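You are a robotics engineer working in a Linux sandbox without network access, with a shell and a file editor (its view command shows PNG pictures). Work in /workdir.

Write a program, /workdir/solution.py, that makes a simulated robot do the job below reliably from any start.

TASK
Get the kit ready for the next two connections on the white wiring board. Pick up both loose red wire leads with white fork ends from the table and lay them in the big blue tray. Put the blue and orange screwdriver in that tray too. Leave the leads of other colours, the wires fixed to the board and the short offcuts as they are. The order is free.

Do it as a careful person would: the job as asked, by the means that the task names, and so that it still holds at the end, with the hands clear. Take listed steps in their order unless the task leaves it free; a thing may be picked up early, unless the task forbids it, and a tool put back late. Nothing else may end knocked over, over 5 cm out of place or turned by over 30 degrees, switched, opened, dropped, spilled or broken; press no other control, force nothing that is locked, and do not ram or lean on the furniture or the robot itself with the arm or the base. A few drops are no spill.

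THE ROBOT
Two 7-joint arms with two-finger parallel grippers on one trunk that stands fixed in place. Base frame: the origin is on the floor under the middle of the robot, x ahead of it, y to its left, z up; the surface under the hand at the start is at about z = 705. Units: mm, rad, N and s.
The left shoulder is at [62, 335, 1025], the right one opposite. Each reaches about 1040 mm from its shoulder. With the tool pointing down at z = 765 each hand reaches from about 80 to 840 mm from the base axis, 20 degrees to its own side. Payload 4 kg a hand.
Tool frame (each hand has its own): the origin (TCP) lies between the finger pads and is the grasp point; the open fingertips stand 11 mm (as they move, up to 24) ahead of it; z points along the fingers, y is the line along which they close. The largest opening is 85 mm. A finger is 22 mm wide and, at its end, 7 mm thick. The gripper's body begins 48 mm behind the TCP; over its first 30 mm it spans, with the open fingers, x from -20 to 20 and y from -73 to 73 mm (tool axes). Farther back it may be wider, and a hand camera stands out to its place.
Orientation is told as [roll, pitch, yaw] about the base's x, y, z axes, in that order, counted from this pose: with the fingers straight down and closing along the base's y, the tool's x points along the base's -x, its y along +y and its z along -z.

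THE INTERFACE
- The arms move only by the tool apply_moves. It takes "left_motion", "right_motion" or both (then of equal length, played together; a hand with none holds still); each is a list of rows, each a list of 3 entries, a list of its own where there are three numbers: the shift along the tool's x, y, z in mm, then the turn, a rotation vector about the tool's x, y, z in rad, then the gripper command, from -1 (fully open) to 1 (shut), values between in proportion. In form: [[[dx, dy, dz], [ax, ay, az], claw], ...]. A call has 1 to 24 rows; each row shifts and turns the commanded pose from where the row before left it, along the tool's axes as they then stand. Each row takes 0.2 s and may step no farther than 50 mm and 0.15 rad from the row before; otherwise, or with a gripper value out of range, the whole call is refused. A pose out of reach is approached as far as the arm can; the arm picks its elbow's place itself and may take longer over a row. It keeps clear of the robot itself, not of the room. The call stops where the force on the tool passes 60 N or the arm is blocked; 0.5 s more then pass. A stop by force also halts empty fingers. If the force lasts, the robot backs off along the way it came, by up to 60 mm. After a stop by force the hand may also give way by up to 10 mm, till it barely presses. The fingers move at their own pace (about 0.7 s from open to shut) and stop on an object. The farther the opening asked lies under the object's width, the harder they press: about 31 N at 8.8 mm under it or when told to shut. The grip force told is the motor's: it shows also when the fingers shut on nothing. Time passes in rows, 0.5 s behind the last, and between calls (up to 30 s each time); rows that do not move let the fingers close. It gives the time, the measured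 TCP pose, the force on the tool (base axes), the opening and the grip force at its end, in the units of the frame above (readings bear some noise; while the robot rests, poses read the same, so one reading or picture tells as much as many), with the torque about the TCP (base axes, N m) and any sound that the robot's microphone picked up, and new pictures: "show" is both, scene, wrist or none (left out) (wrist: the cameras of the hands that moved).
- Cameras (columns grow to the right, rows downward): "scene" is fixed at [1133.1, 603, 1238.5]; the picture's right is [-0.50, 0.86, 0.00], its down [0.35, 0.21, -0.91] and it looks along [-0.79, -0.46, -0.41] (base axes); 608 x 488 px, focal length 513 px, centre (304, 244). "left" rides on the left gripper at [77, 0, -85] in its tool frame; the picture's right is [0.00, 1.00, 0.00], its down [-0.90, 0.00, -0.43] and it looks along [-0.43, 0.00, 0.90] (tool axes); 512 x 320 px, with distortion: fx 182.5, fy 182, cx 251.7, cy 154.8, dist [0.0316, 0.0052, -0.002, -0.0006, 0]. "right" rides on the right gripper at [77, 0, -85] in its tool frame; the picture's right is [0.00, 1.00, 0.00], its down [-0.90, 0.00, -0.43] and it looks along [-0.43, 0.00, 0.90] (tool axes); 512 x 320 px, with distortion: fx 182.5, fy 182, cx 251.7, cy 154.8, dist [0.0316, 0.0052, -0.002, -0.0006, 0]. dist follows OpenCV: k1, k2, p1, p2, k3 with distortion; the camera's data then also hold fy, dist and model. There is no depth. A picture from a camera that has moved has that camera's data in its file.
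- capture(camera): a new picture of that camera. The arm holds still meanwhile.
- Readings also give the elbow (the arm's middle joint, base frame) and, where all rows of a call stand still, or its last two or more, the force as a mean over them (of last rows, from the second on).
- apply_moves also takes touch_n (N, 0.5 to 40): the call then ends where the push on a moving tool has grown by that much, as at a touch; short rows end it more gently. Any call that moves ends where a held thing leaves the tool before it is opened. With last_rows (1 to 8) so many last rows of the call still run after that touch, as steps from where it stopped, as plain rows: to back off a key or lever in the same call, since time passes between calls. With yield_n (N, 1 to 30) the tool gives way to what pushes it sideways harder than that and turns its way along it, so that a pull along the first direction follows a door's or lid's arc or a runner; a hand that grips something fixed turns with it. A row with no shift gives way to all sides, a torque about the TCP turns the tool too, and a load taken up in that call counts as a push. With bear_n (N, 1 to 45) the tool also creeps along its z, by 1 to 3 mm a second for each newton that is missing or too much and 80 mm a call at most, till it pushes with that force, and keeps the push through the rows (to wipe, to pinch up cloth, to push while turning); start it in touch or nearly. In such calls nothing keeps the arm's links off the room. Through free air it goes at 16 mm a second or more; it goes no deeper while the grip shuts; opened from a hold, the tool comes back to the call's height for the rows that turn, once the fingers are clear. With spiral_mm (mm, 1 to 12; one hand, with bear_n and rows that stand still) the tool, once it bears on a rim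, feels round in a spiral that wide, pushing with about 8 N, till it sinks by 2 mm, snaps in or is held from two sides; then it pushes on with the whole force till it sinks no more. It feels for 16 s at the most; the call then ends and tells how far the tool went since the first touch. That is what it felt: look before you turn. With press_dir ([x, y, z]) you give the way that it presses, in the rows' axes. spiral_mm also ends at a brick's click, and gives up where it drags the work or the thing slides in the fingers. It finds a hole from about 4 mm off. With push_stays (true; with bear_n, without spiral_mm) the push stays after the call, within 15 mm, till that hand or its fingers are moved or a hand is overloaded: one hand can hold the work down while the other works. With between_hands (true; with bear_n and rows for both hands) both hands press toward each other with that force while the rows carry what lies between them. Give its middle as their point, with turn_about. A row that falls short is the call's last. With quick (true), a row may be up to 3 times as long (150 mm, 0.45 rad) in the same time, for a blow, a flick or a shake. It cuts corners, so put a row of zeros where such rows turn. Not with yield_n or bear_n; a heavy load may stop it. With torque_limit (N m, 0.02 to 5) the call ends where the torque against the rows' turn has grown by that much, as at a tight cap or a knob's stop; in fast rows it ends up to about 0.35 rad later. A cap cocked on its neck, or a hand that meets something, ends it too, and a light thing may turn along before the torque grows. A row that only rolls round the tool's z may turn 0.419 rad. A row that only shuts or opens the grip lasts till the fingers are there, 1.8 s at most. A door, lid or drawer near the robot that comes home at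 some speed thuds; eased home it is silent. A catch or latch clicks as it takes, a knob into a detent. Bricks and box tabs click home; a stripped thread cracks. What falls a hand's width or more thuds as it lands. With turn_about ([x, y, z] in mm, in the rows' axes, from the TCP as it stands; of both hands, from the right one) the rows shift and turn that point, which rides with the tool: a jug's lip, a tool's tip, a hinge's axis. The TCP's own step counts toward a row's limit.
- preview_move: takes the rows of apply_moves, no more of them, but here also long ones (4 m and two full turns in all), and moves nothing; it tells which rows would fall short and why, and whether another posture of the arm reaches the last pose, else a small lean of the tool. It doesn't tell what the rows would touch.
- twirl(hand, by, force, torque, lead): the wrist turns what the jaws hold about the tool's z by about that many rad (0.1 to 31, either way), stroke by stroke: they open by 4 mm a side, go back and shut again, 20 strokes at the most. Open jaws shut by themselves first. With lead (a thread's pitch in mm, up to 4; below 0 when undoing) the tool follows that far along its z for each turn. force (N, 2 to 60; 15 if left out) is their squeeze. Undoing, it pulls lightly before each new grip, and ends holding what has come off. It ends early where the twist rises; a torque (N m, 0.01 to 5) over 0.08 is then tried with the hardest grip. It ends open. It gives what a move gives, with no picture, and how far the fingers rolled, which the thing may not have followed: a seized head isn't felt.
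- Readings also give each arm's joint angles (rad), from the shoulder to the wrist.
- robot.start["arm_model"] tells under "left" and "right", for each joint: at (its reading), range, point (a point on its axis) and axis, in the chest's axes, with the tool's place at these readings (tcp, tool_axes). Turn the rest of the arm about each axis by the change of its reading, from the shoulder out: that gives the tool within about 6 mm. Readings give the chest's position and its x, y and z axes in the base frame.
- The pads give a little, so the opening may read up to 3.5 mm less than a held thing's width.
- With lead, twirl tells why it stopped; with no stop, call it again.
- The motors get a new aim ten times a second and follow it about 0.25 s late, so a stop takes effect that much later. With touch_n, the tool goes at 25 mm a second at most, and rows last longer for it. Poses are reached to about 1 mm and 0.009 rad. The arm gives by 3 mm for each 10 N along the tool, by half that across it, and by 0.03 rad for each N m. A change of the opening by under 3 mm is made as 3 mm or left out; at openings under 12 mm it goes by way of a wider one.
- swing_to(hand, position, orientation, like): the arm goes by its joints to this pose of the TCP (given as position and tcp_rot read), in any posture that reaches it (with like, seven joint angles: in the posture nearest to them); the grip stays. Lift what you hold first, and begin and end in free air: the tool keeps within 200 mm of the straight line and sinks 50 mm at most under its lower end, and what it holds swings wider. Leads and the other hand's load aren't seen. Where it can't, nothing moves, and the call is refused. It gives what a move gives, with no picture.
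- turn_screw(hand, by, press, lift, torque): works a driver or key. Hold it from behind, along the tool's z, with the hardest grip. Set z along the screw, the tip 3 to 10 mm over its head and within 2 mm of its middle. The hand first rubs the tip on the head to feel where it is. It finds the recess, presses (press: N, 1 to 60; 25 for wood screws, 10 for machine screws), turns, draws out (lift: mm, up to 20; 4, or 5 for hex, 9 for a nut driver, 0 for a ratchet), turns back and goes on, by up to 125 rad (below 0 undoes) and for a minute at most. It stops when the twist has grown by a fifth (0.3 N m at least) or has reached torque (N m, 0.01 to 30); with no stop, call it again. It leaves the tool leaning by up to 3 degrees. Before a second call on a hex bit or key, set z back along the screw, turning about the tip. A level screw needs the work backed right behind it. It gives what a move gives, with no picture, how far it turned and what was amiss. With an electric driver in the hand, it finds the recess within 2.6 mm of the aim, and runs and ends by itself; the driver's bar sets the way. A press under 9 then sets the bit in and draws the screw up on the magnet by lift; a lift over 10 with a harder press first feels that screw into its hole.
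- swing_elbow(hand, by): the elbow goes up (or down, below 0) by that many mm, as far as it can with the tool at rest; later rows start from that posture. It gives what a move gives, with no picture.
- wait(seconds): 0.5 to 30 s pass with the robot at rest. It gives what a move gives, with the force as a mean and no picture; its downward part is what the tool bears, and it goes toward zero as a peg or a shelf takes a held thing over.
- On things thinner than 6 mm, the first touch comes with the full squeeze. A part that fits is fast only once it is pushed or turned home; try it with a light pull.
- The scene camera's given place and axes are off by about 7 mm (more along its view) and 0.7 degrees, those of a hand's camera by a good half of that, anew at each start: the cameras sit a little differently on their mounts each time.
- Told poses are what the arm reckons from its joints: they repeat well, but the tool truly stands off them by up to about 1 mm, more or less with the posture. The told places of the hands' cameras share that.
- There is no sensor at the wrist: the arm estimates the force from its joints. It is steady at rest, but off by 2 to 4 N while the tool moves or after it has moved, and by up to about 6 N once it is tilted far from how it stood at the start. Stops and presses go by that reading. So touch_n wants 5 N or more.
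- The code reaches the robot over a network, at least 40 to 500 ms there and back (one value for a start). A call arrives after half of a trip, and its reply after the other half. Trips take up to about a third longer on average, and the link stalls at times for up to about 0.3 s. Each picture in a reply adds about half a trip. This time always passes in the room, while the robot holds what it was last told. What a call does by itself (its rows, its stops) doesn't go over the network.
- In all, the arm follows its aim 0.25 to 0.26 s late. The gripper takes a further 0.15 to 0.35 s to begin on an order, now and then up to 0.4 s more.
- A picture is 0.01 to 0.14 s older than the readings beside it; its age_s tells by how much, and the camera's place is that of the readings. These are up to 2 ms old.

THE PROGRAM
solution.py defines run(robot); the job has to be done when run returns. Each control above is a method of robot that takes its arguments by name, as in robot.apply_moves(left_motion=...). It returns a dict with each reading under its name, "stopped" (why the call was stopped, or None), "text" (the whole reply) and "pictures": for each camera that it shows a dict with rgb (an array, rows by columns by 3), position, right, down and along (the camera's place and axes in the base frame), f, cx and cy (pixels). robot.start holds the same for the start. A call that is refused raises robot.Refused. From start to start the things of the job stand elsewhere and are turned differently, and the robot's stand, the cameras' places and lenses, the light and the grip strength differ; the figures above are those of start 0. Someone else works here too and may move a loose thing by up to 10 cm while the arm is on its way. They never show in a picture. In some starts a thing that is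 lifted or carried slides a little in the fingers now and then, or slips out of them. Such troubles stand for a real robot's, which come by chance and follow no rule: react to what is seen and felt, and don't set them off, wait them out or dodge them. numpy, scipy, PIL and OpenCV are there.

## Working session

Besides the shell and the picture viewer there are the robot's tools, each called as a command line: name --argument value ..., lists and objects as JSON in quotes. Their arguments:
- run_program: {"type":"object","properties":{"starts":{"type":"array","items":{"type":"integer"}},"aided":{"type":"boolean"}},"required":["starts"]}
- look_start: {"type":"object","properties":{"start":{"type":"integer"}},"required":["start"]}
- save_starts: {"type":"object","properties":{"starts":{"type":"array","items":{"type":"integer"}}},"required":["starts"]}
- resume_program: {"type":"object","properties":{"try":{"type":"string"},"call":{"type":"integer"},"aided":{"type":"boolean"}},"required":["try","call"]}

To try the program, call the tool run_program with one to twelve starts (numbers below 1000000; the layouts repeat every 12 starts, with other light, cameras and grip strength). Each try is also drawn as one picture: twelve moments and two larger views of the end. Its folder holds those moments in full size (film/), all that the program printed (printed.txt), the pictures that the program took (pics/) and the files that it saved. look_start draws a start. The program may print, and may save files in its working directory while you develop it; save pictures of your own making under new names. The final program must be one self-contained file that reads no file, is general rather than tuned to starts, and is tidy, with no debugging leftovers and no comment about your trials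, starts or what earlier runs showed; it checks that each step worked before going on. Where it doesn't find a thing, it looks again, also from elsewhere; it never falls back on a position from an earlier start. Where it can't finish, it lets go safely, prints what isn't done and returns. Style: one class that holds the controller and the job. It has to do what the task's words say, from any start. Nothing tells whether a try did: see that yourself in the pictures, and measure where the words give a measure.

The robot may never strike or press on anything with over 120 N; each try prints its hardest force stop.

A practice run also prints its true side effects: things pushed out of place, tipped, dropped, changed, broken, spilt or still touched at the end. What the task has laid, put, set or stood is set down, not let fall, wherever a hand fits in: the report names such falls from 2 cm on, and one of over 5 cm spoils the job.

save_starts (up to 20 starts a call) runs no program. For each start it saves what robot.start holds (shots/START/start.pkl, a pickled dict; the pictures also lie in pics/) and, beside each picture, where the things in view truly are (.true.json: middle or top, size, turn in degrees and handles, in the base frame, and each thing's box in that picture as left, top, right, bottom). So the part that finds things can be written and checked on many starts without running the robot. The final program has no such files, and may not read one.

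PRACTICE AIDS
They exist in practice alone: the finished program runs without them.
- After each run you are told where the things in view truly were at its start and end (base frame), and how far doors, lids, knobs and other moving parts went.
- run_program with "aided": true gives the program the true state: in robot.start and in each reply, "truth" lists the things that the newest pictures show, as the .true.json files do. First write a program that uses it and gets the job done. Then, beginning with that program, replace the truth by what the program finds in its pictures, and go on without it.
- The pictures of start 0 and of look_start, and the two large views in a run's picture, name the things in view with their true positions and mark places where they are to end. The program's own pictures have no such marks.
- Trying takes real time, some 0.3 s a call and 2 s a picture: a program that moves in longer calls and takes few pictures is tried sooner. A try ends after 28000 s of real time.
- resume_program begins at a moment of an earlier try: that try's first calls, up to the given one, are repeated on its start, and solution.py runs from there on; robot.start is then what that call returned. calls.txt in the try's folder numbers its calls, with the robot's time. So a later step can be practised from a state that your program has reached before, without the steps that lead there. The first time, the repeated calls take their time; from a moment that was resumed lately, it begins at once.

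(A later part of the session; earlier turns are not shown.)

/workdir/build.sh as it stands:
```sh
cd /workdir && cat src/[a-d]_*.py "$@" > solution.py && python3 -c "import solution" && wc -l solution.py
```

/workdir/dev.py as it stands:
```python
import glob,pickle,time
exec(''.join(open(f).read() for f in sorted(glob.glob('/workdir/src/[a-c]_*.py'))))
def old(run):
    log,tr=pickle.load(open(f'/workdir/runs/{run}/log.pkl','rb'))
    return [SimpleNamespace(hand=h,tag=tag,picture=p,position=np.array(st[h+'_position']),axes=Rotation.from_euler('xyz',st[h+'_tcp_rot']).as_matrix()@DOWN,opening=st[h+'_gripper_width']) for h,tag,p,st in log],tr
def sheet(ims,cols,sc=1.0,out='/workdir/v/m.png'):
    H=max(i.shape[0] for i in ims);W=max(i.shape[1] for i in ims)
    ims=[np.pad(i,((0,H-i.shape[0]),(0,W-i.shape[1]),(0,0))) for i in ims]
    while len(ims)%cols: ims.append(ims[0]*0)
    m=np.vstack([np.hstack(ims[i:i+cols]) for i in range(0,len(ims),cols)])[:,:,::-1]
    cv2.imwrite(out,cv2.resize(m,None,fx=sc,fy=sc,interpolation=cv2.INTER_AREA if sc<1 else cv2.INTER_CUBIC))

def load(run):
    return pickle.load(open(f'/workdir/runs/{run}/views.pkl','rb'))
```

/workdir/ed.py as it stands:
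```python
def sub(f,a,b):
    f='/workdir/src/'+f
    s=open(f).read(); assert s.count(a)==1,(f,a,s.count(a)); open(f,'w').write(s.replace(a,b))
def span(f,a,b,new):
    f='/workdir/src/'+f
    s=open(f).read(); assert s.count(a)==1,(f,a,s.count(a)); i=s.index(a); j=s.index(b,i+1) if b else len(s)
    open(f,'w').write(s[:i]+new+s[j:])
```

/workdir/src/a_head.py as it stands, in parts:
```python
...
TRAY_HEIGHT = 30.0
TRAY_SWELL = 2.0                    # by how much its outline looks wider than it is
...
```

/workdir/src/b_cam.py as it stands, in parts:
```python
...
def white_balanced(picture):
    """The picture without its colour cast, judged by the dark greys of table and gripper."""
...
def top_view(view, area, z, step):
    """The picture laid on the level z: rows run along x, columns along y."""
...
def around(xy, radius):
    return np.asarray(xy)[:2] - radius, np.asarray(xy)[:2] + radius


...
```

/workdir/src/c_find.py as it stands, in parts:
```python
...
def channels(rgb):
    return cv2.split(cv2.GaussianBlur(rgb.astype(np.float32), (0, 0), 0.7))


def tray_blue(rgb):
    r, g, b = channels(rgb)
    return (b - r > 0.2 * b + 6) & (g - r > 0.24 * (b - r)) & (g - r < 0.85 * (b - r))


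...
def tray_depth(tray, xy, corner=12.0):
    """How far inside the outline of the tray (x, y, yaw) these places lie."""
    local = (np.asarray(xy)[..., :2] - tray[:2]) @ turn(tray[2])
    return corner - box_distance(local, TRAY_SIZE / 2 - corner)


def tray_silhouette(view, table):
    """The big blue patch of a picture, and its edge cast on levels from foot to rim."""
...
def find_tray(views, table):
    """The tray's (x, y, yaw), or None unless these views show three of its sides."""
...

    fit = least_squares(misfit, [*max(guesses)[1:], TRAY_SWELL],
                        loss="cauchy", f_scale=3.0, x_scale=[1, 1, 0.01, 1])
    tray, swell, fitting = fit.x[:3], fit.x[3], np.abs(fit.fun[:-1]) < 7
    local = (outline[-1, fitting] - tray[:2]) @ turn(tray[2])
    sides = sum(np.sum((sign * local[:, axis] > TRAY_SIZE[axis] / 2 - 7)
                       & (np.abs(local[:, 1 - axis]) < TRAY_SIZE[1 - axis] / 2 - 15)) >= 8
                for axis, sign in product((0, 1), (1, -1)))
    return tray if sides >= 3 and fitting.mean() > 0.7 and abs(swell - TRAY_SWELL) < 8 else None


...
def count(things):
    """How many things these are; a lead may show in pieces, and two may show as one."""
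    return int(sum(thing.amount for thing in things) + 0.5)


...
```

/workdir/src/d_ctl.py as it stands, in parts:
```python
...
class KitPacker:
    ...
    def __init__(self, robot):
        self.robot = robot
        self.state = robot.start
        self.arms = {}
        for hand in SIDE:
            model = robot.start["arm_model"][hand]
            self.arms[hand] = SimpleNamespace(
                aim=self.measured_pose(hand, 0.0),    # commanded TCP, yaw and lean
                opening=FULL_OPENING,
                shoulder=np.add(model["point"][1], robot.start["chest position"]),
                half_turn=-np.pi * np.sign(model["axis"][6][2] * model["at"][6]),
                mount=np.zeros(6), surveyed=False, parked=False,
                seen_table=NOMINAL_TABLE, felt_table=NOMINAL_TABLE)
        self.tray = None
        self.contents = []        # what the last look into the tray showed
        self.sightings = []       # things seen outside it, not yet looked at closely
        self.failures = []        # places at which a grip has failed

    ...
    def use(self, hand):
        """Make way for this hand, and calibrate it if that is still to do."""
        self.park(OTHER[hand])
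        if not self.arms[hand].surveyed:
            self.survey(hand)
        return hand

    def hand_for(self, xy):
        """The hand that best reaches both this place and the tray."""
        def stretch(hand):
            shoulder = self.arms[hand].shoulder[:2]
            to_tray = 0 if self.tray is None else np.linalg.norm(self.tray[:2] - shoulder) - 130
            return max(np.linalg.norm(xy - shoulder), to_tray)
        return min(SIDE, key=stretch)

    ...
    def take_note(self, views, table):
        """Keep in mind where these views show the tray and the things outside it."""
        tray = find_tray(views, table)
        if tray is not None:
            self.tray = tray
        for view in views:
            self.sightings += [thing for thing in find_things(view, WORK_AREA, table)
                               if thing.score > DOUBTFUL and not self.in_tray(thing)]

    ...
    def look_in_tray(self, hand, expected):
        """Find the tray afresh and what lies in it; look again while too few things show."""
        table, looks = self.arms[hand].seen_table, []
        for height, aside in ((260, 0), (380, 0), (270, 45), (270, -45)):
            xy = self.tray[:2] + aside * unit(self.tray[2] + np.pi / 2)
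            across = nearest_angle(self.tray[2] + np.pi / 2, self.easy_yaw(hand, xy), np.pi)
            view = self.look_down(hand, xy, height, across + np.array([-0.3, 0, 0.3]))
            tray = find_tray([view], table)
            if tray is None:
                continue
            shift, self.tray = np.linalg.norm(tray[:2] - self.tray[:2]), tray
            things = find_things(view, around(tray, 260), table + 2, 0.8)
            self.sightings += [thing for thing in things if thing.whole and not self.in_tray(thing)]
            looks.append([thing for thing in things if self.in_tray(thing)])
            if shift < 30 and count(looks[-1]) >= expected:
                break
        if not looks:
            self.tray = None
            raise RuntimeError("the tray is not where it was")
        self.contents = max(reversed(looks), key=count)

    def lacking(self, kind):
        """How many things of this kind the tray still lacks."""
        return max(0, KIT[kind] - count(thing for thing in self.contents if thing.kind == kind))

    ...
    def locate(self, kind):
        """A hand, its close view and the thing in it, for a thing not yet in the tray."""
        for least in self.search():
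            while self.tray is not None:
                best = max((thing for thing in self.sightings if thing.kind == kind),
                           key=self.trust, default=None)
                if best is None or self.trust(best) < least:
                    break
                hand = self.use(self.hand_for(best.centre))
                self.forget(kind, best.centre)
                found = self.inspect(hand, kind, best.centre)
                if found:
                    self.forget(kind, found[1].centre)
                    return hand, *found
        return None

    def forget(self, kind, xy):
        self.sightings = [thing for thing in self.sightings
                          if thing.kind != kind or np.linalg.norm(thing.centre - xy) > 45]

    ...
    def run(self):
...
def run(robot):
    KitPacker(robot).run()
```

```bash
cd /workdir && cat > t9.py <<'E'
from dev import *
views,arms,tray,cont=load('008_start31')
ims=[]
for i in (56,62,49,52):
    v=views[i][2]
    for wb in (0,1):
        if wb: v.rgb=white_balanced({'rgb':v.rgb})['rgb']
        hull,o=tray_silhouette(v,705)
        im=v.rgb.copy()
        b=tray_blue(v.rgb); im[b&~ndimage.binary_erosion(b)]=(255,255,0)
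        print(i,wb,find_tray([v],705.5))
        ims.append(im)
sheet(ims,2)
E
python3 t9.py
```

```text
56 0 [772.04924903 432.78322686   3.11245353]
56 1 None
62 0 None
62 1 None
49 0 None
49 1 [418.46172235 -15.17692539   1.27339424]
52 0 [417.54417309 -16.00068171   1.2704065 ]
52 1 [417.29684863 -15.90127868   1.27413647]
```

View /workdir/v/m.png

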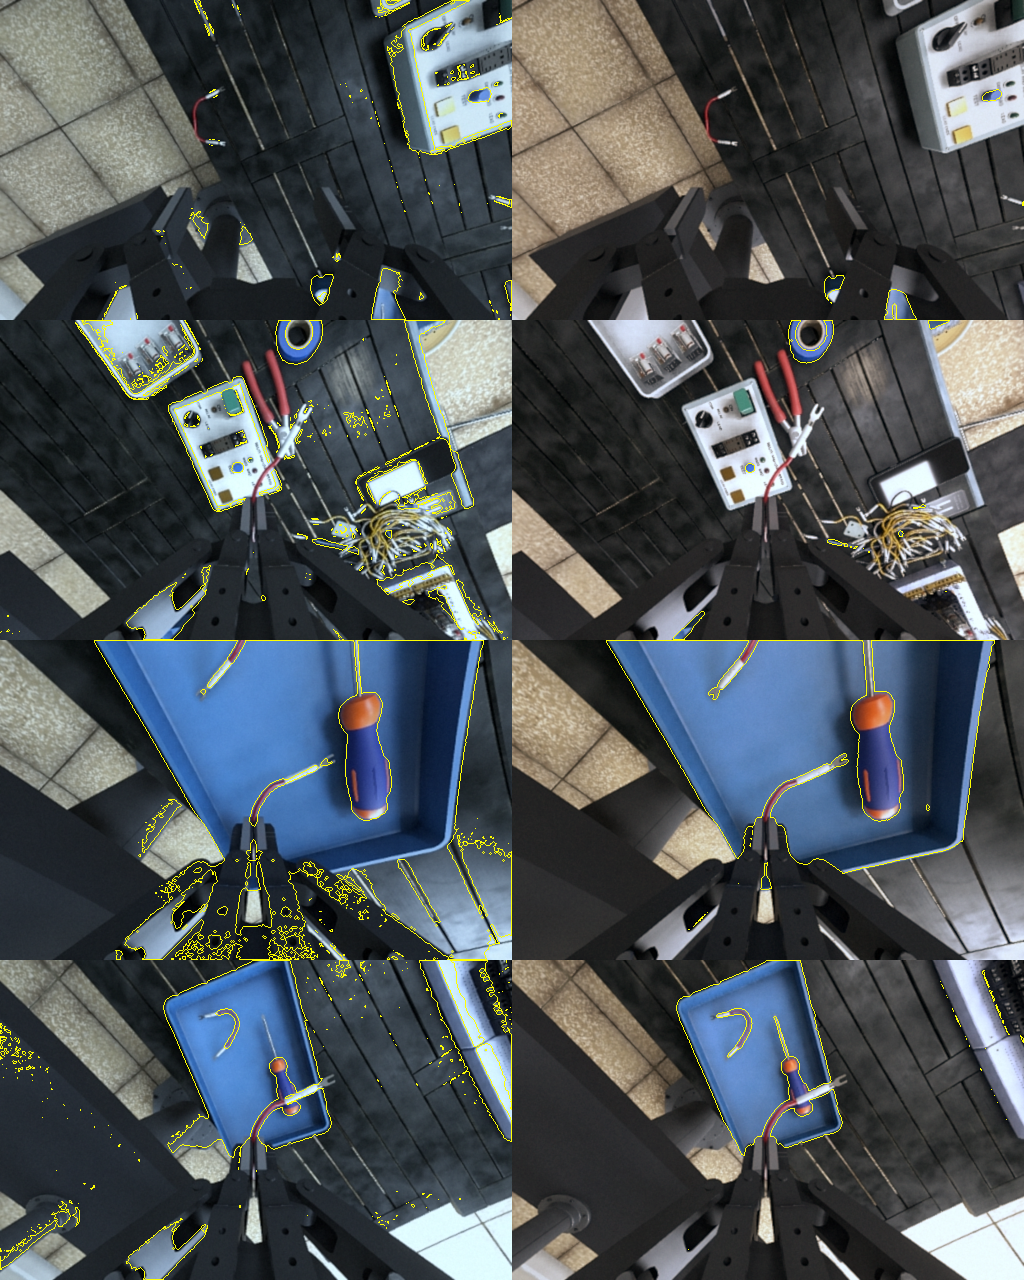

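```bash
cd /workdir && cat > t10.py <<'E'
from dev import *
import os,sys,re
from multiprocessing import Pool
TR={0:(407,-83,157),1:(328,-34,80),2:(413,-258,176),3:(495,0,-86),4:(547,-121,-77),5:(523,46,-97),6:(508,22,-110),7:(418,-15,73),8:(485,-41,163),9:(426,70,104),10:(394,-94,91),11:(529,-77,155)}
def sat(v,T):
    top=top_view(v,around(T,170),720,4.0)
    r,_,b=channels(top.rgb)
    ins=top.seen&(tray_depth(T,top.xy)>15)
    return ((b-r)/(b+1))[ins]
def job(run):
    views,arms,tray,cont=load(run); out=[]
    T=np.array(TR[int(run.split('start')[1])%12],float); T[2]=np.radians(T[2])
    for i,(t,c,v) in enumerate(views[:40]):
        if run<'012': v.rgb=white_balanced({'rgb':v.rgb})['rgb']
        s=sat(v,T)
        if len(s)>600: out.append((round(float(np.median(s)),2),run,i,c))
    return out
R=sorted(sum(Pool(2).map(job,[r for r in sorted(os.listdir('runs')) if '006'<=r]),[]))
print(len(R),R[:12],R[len(R)//2])
v=load('008_start31')[0][56][2]; print(np.median(sat(v,np.array([772,433,3.11]))))
E
nproc; python3 t10.py
```

```text
2
407 [(-0.05, '007_start25', 8, 'scene'), (0.19, '012_start31', 12, 'survey'), (0.27, '007_start25', 14, 'survey'), (0.29, '007_start25', 7, 'left'), (0.29, '007_start25', 15, 'left'), (0.29, '008_start31', 11, 'survey'), (0.29, '013_start31', 12, 'survey'), (0.33, '012_start75', 13, 'left'), (0.34, '007_start28', 7, 'left'), (0.34, '012_start75', 15, 'left'), (0.36, '007_start28', 14, 'survey'), (0.36, '012_start31', 10, 'survey')] (0.51, '012_start31', 16, 'left')
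0.19133848
```

```bash
cd /workdir && cat > e1.py <<'E'
from ed import *
sub('c_find.py','''    return tray if sides >= 3 and fitting.mean() > 0.7 and abs(swell - TRAY_SWELL) < 8 else None
''','''    fits = sides >= 3 and fitting.mean() > 0.7 and abs(swell - TRAY_SWELL) < 8
    return tray if fits and max(blueness(view, tray, table) for view in views) > 0.27 else None


def blueness(view, tray, table):
    """How deep a blue this view shows within the tray's outline."""
    top = top_view(view, around(tray, 170), table + TRAY_HEIGHT / 2, 4.0)
    r, _, b = channels(top.rgb)
    inside = top.seen & (tray_depth(tray, top.xy) > 15)
    return np.median(((b - r) / (b + 1))[inside]) if inside.sum() > 200 else 0.0
''')
sub('d_ctl.py','''        self.tray = None
        self.contents = []  ''','''        self.tray = None
        self.tray_checked = False  # by a look from straight above
        self.contents = []  ''')
sub('d_ctl.py','''        if tray is not None:
            self.tray = tray
        for view in views:''','''        if tray is not None and (self.tray is None or np.linalg.norm((tray - self.tray)[:2]) > 30):
            self.tray, self.tray_checked = tray, False
        for view in views:''')
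sub('d_ctl.py','''        self.contents = max(reversed(looks), key=count)
''','''        self.contents, self.tray_checked = max(reversed(looks), key=count), True
''')
sub('d_ctl.py','''                hand = self.use(self.hand_for(best.centre))
                self.forget(kind, best.centre)
''','''                hand = self.use(self.hand_for(best.centre))
                if not self.tray_checked:
                    self.look_in_tray(hand, count(self.contents))
                self.forget(kind, best.centre)
''')
E
python3 e1.py && bash build.sh dbg.py && python3 t9.py && python3 t8.py
```

```text
1155 solution.py
56 0 None
56 1 None
62 0 None
62 1 None
49 0 None
49 1 [418.46172235 -15.17692539   1.27339424]
52 0 [417.54417309 -16.00068171   1.2704065 ]
52 1 [417.29684863 -15.90127868   1.27413647]
264 172 [[1.2   0.3  ]
 [3.39  0.6  ]
 [6.59  0.929]
 [8.6   1.7  ]]
[('006_start2', 19, np.float64(0.89), 256), ('007_start25', 7, np.float64(1.0), 806), ('007_start25', 9, np.float64(0.93), 349), ('007_start27', 7, np.float64(1.0), 779), ('007_start27', 9, np.float64(0.89), 344), ('007_start28', 7, np.float64(1.0), 895), ('007_start28', 9, np.float64(0.89), 340), ('007_start30', 7, np.float64(0.89), 761), ('007_start30', 9, np.float64(0.89), 339)]
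[]
```

```bash
cd /workdir && cat > e1.py <<'E'
from ed import *
sub('d_ctl.py','''                    self.look_in_tray(hand, count(self.contents))
''','''                    self.look_in_tray(hand, count(self.contents))
                    if not self.lacking(kind):
                        return None
''')
E
python3 e1.py && bash build.sh dbg.py
```

```text
1157 solution.py
```

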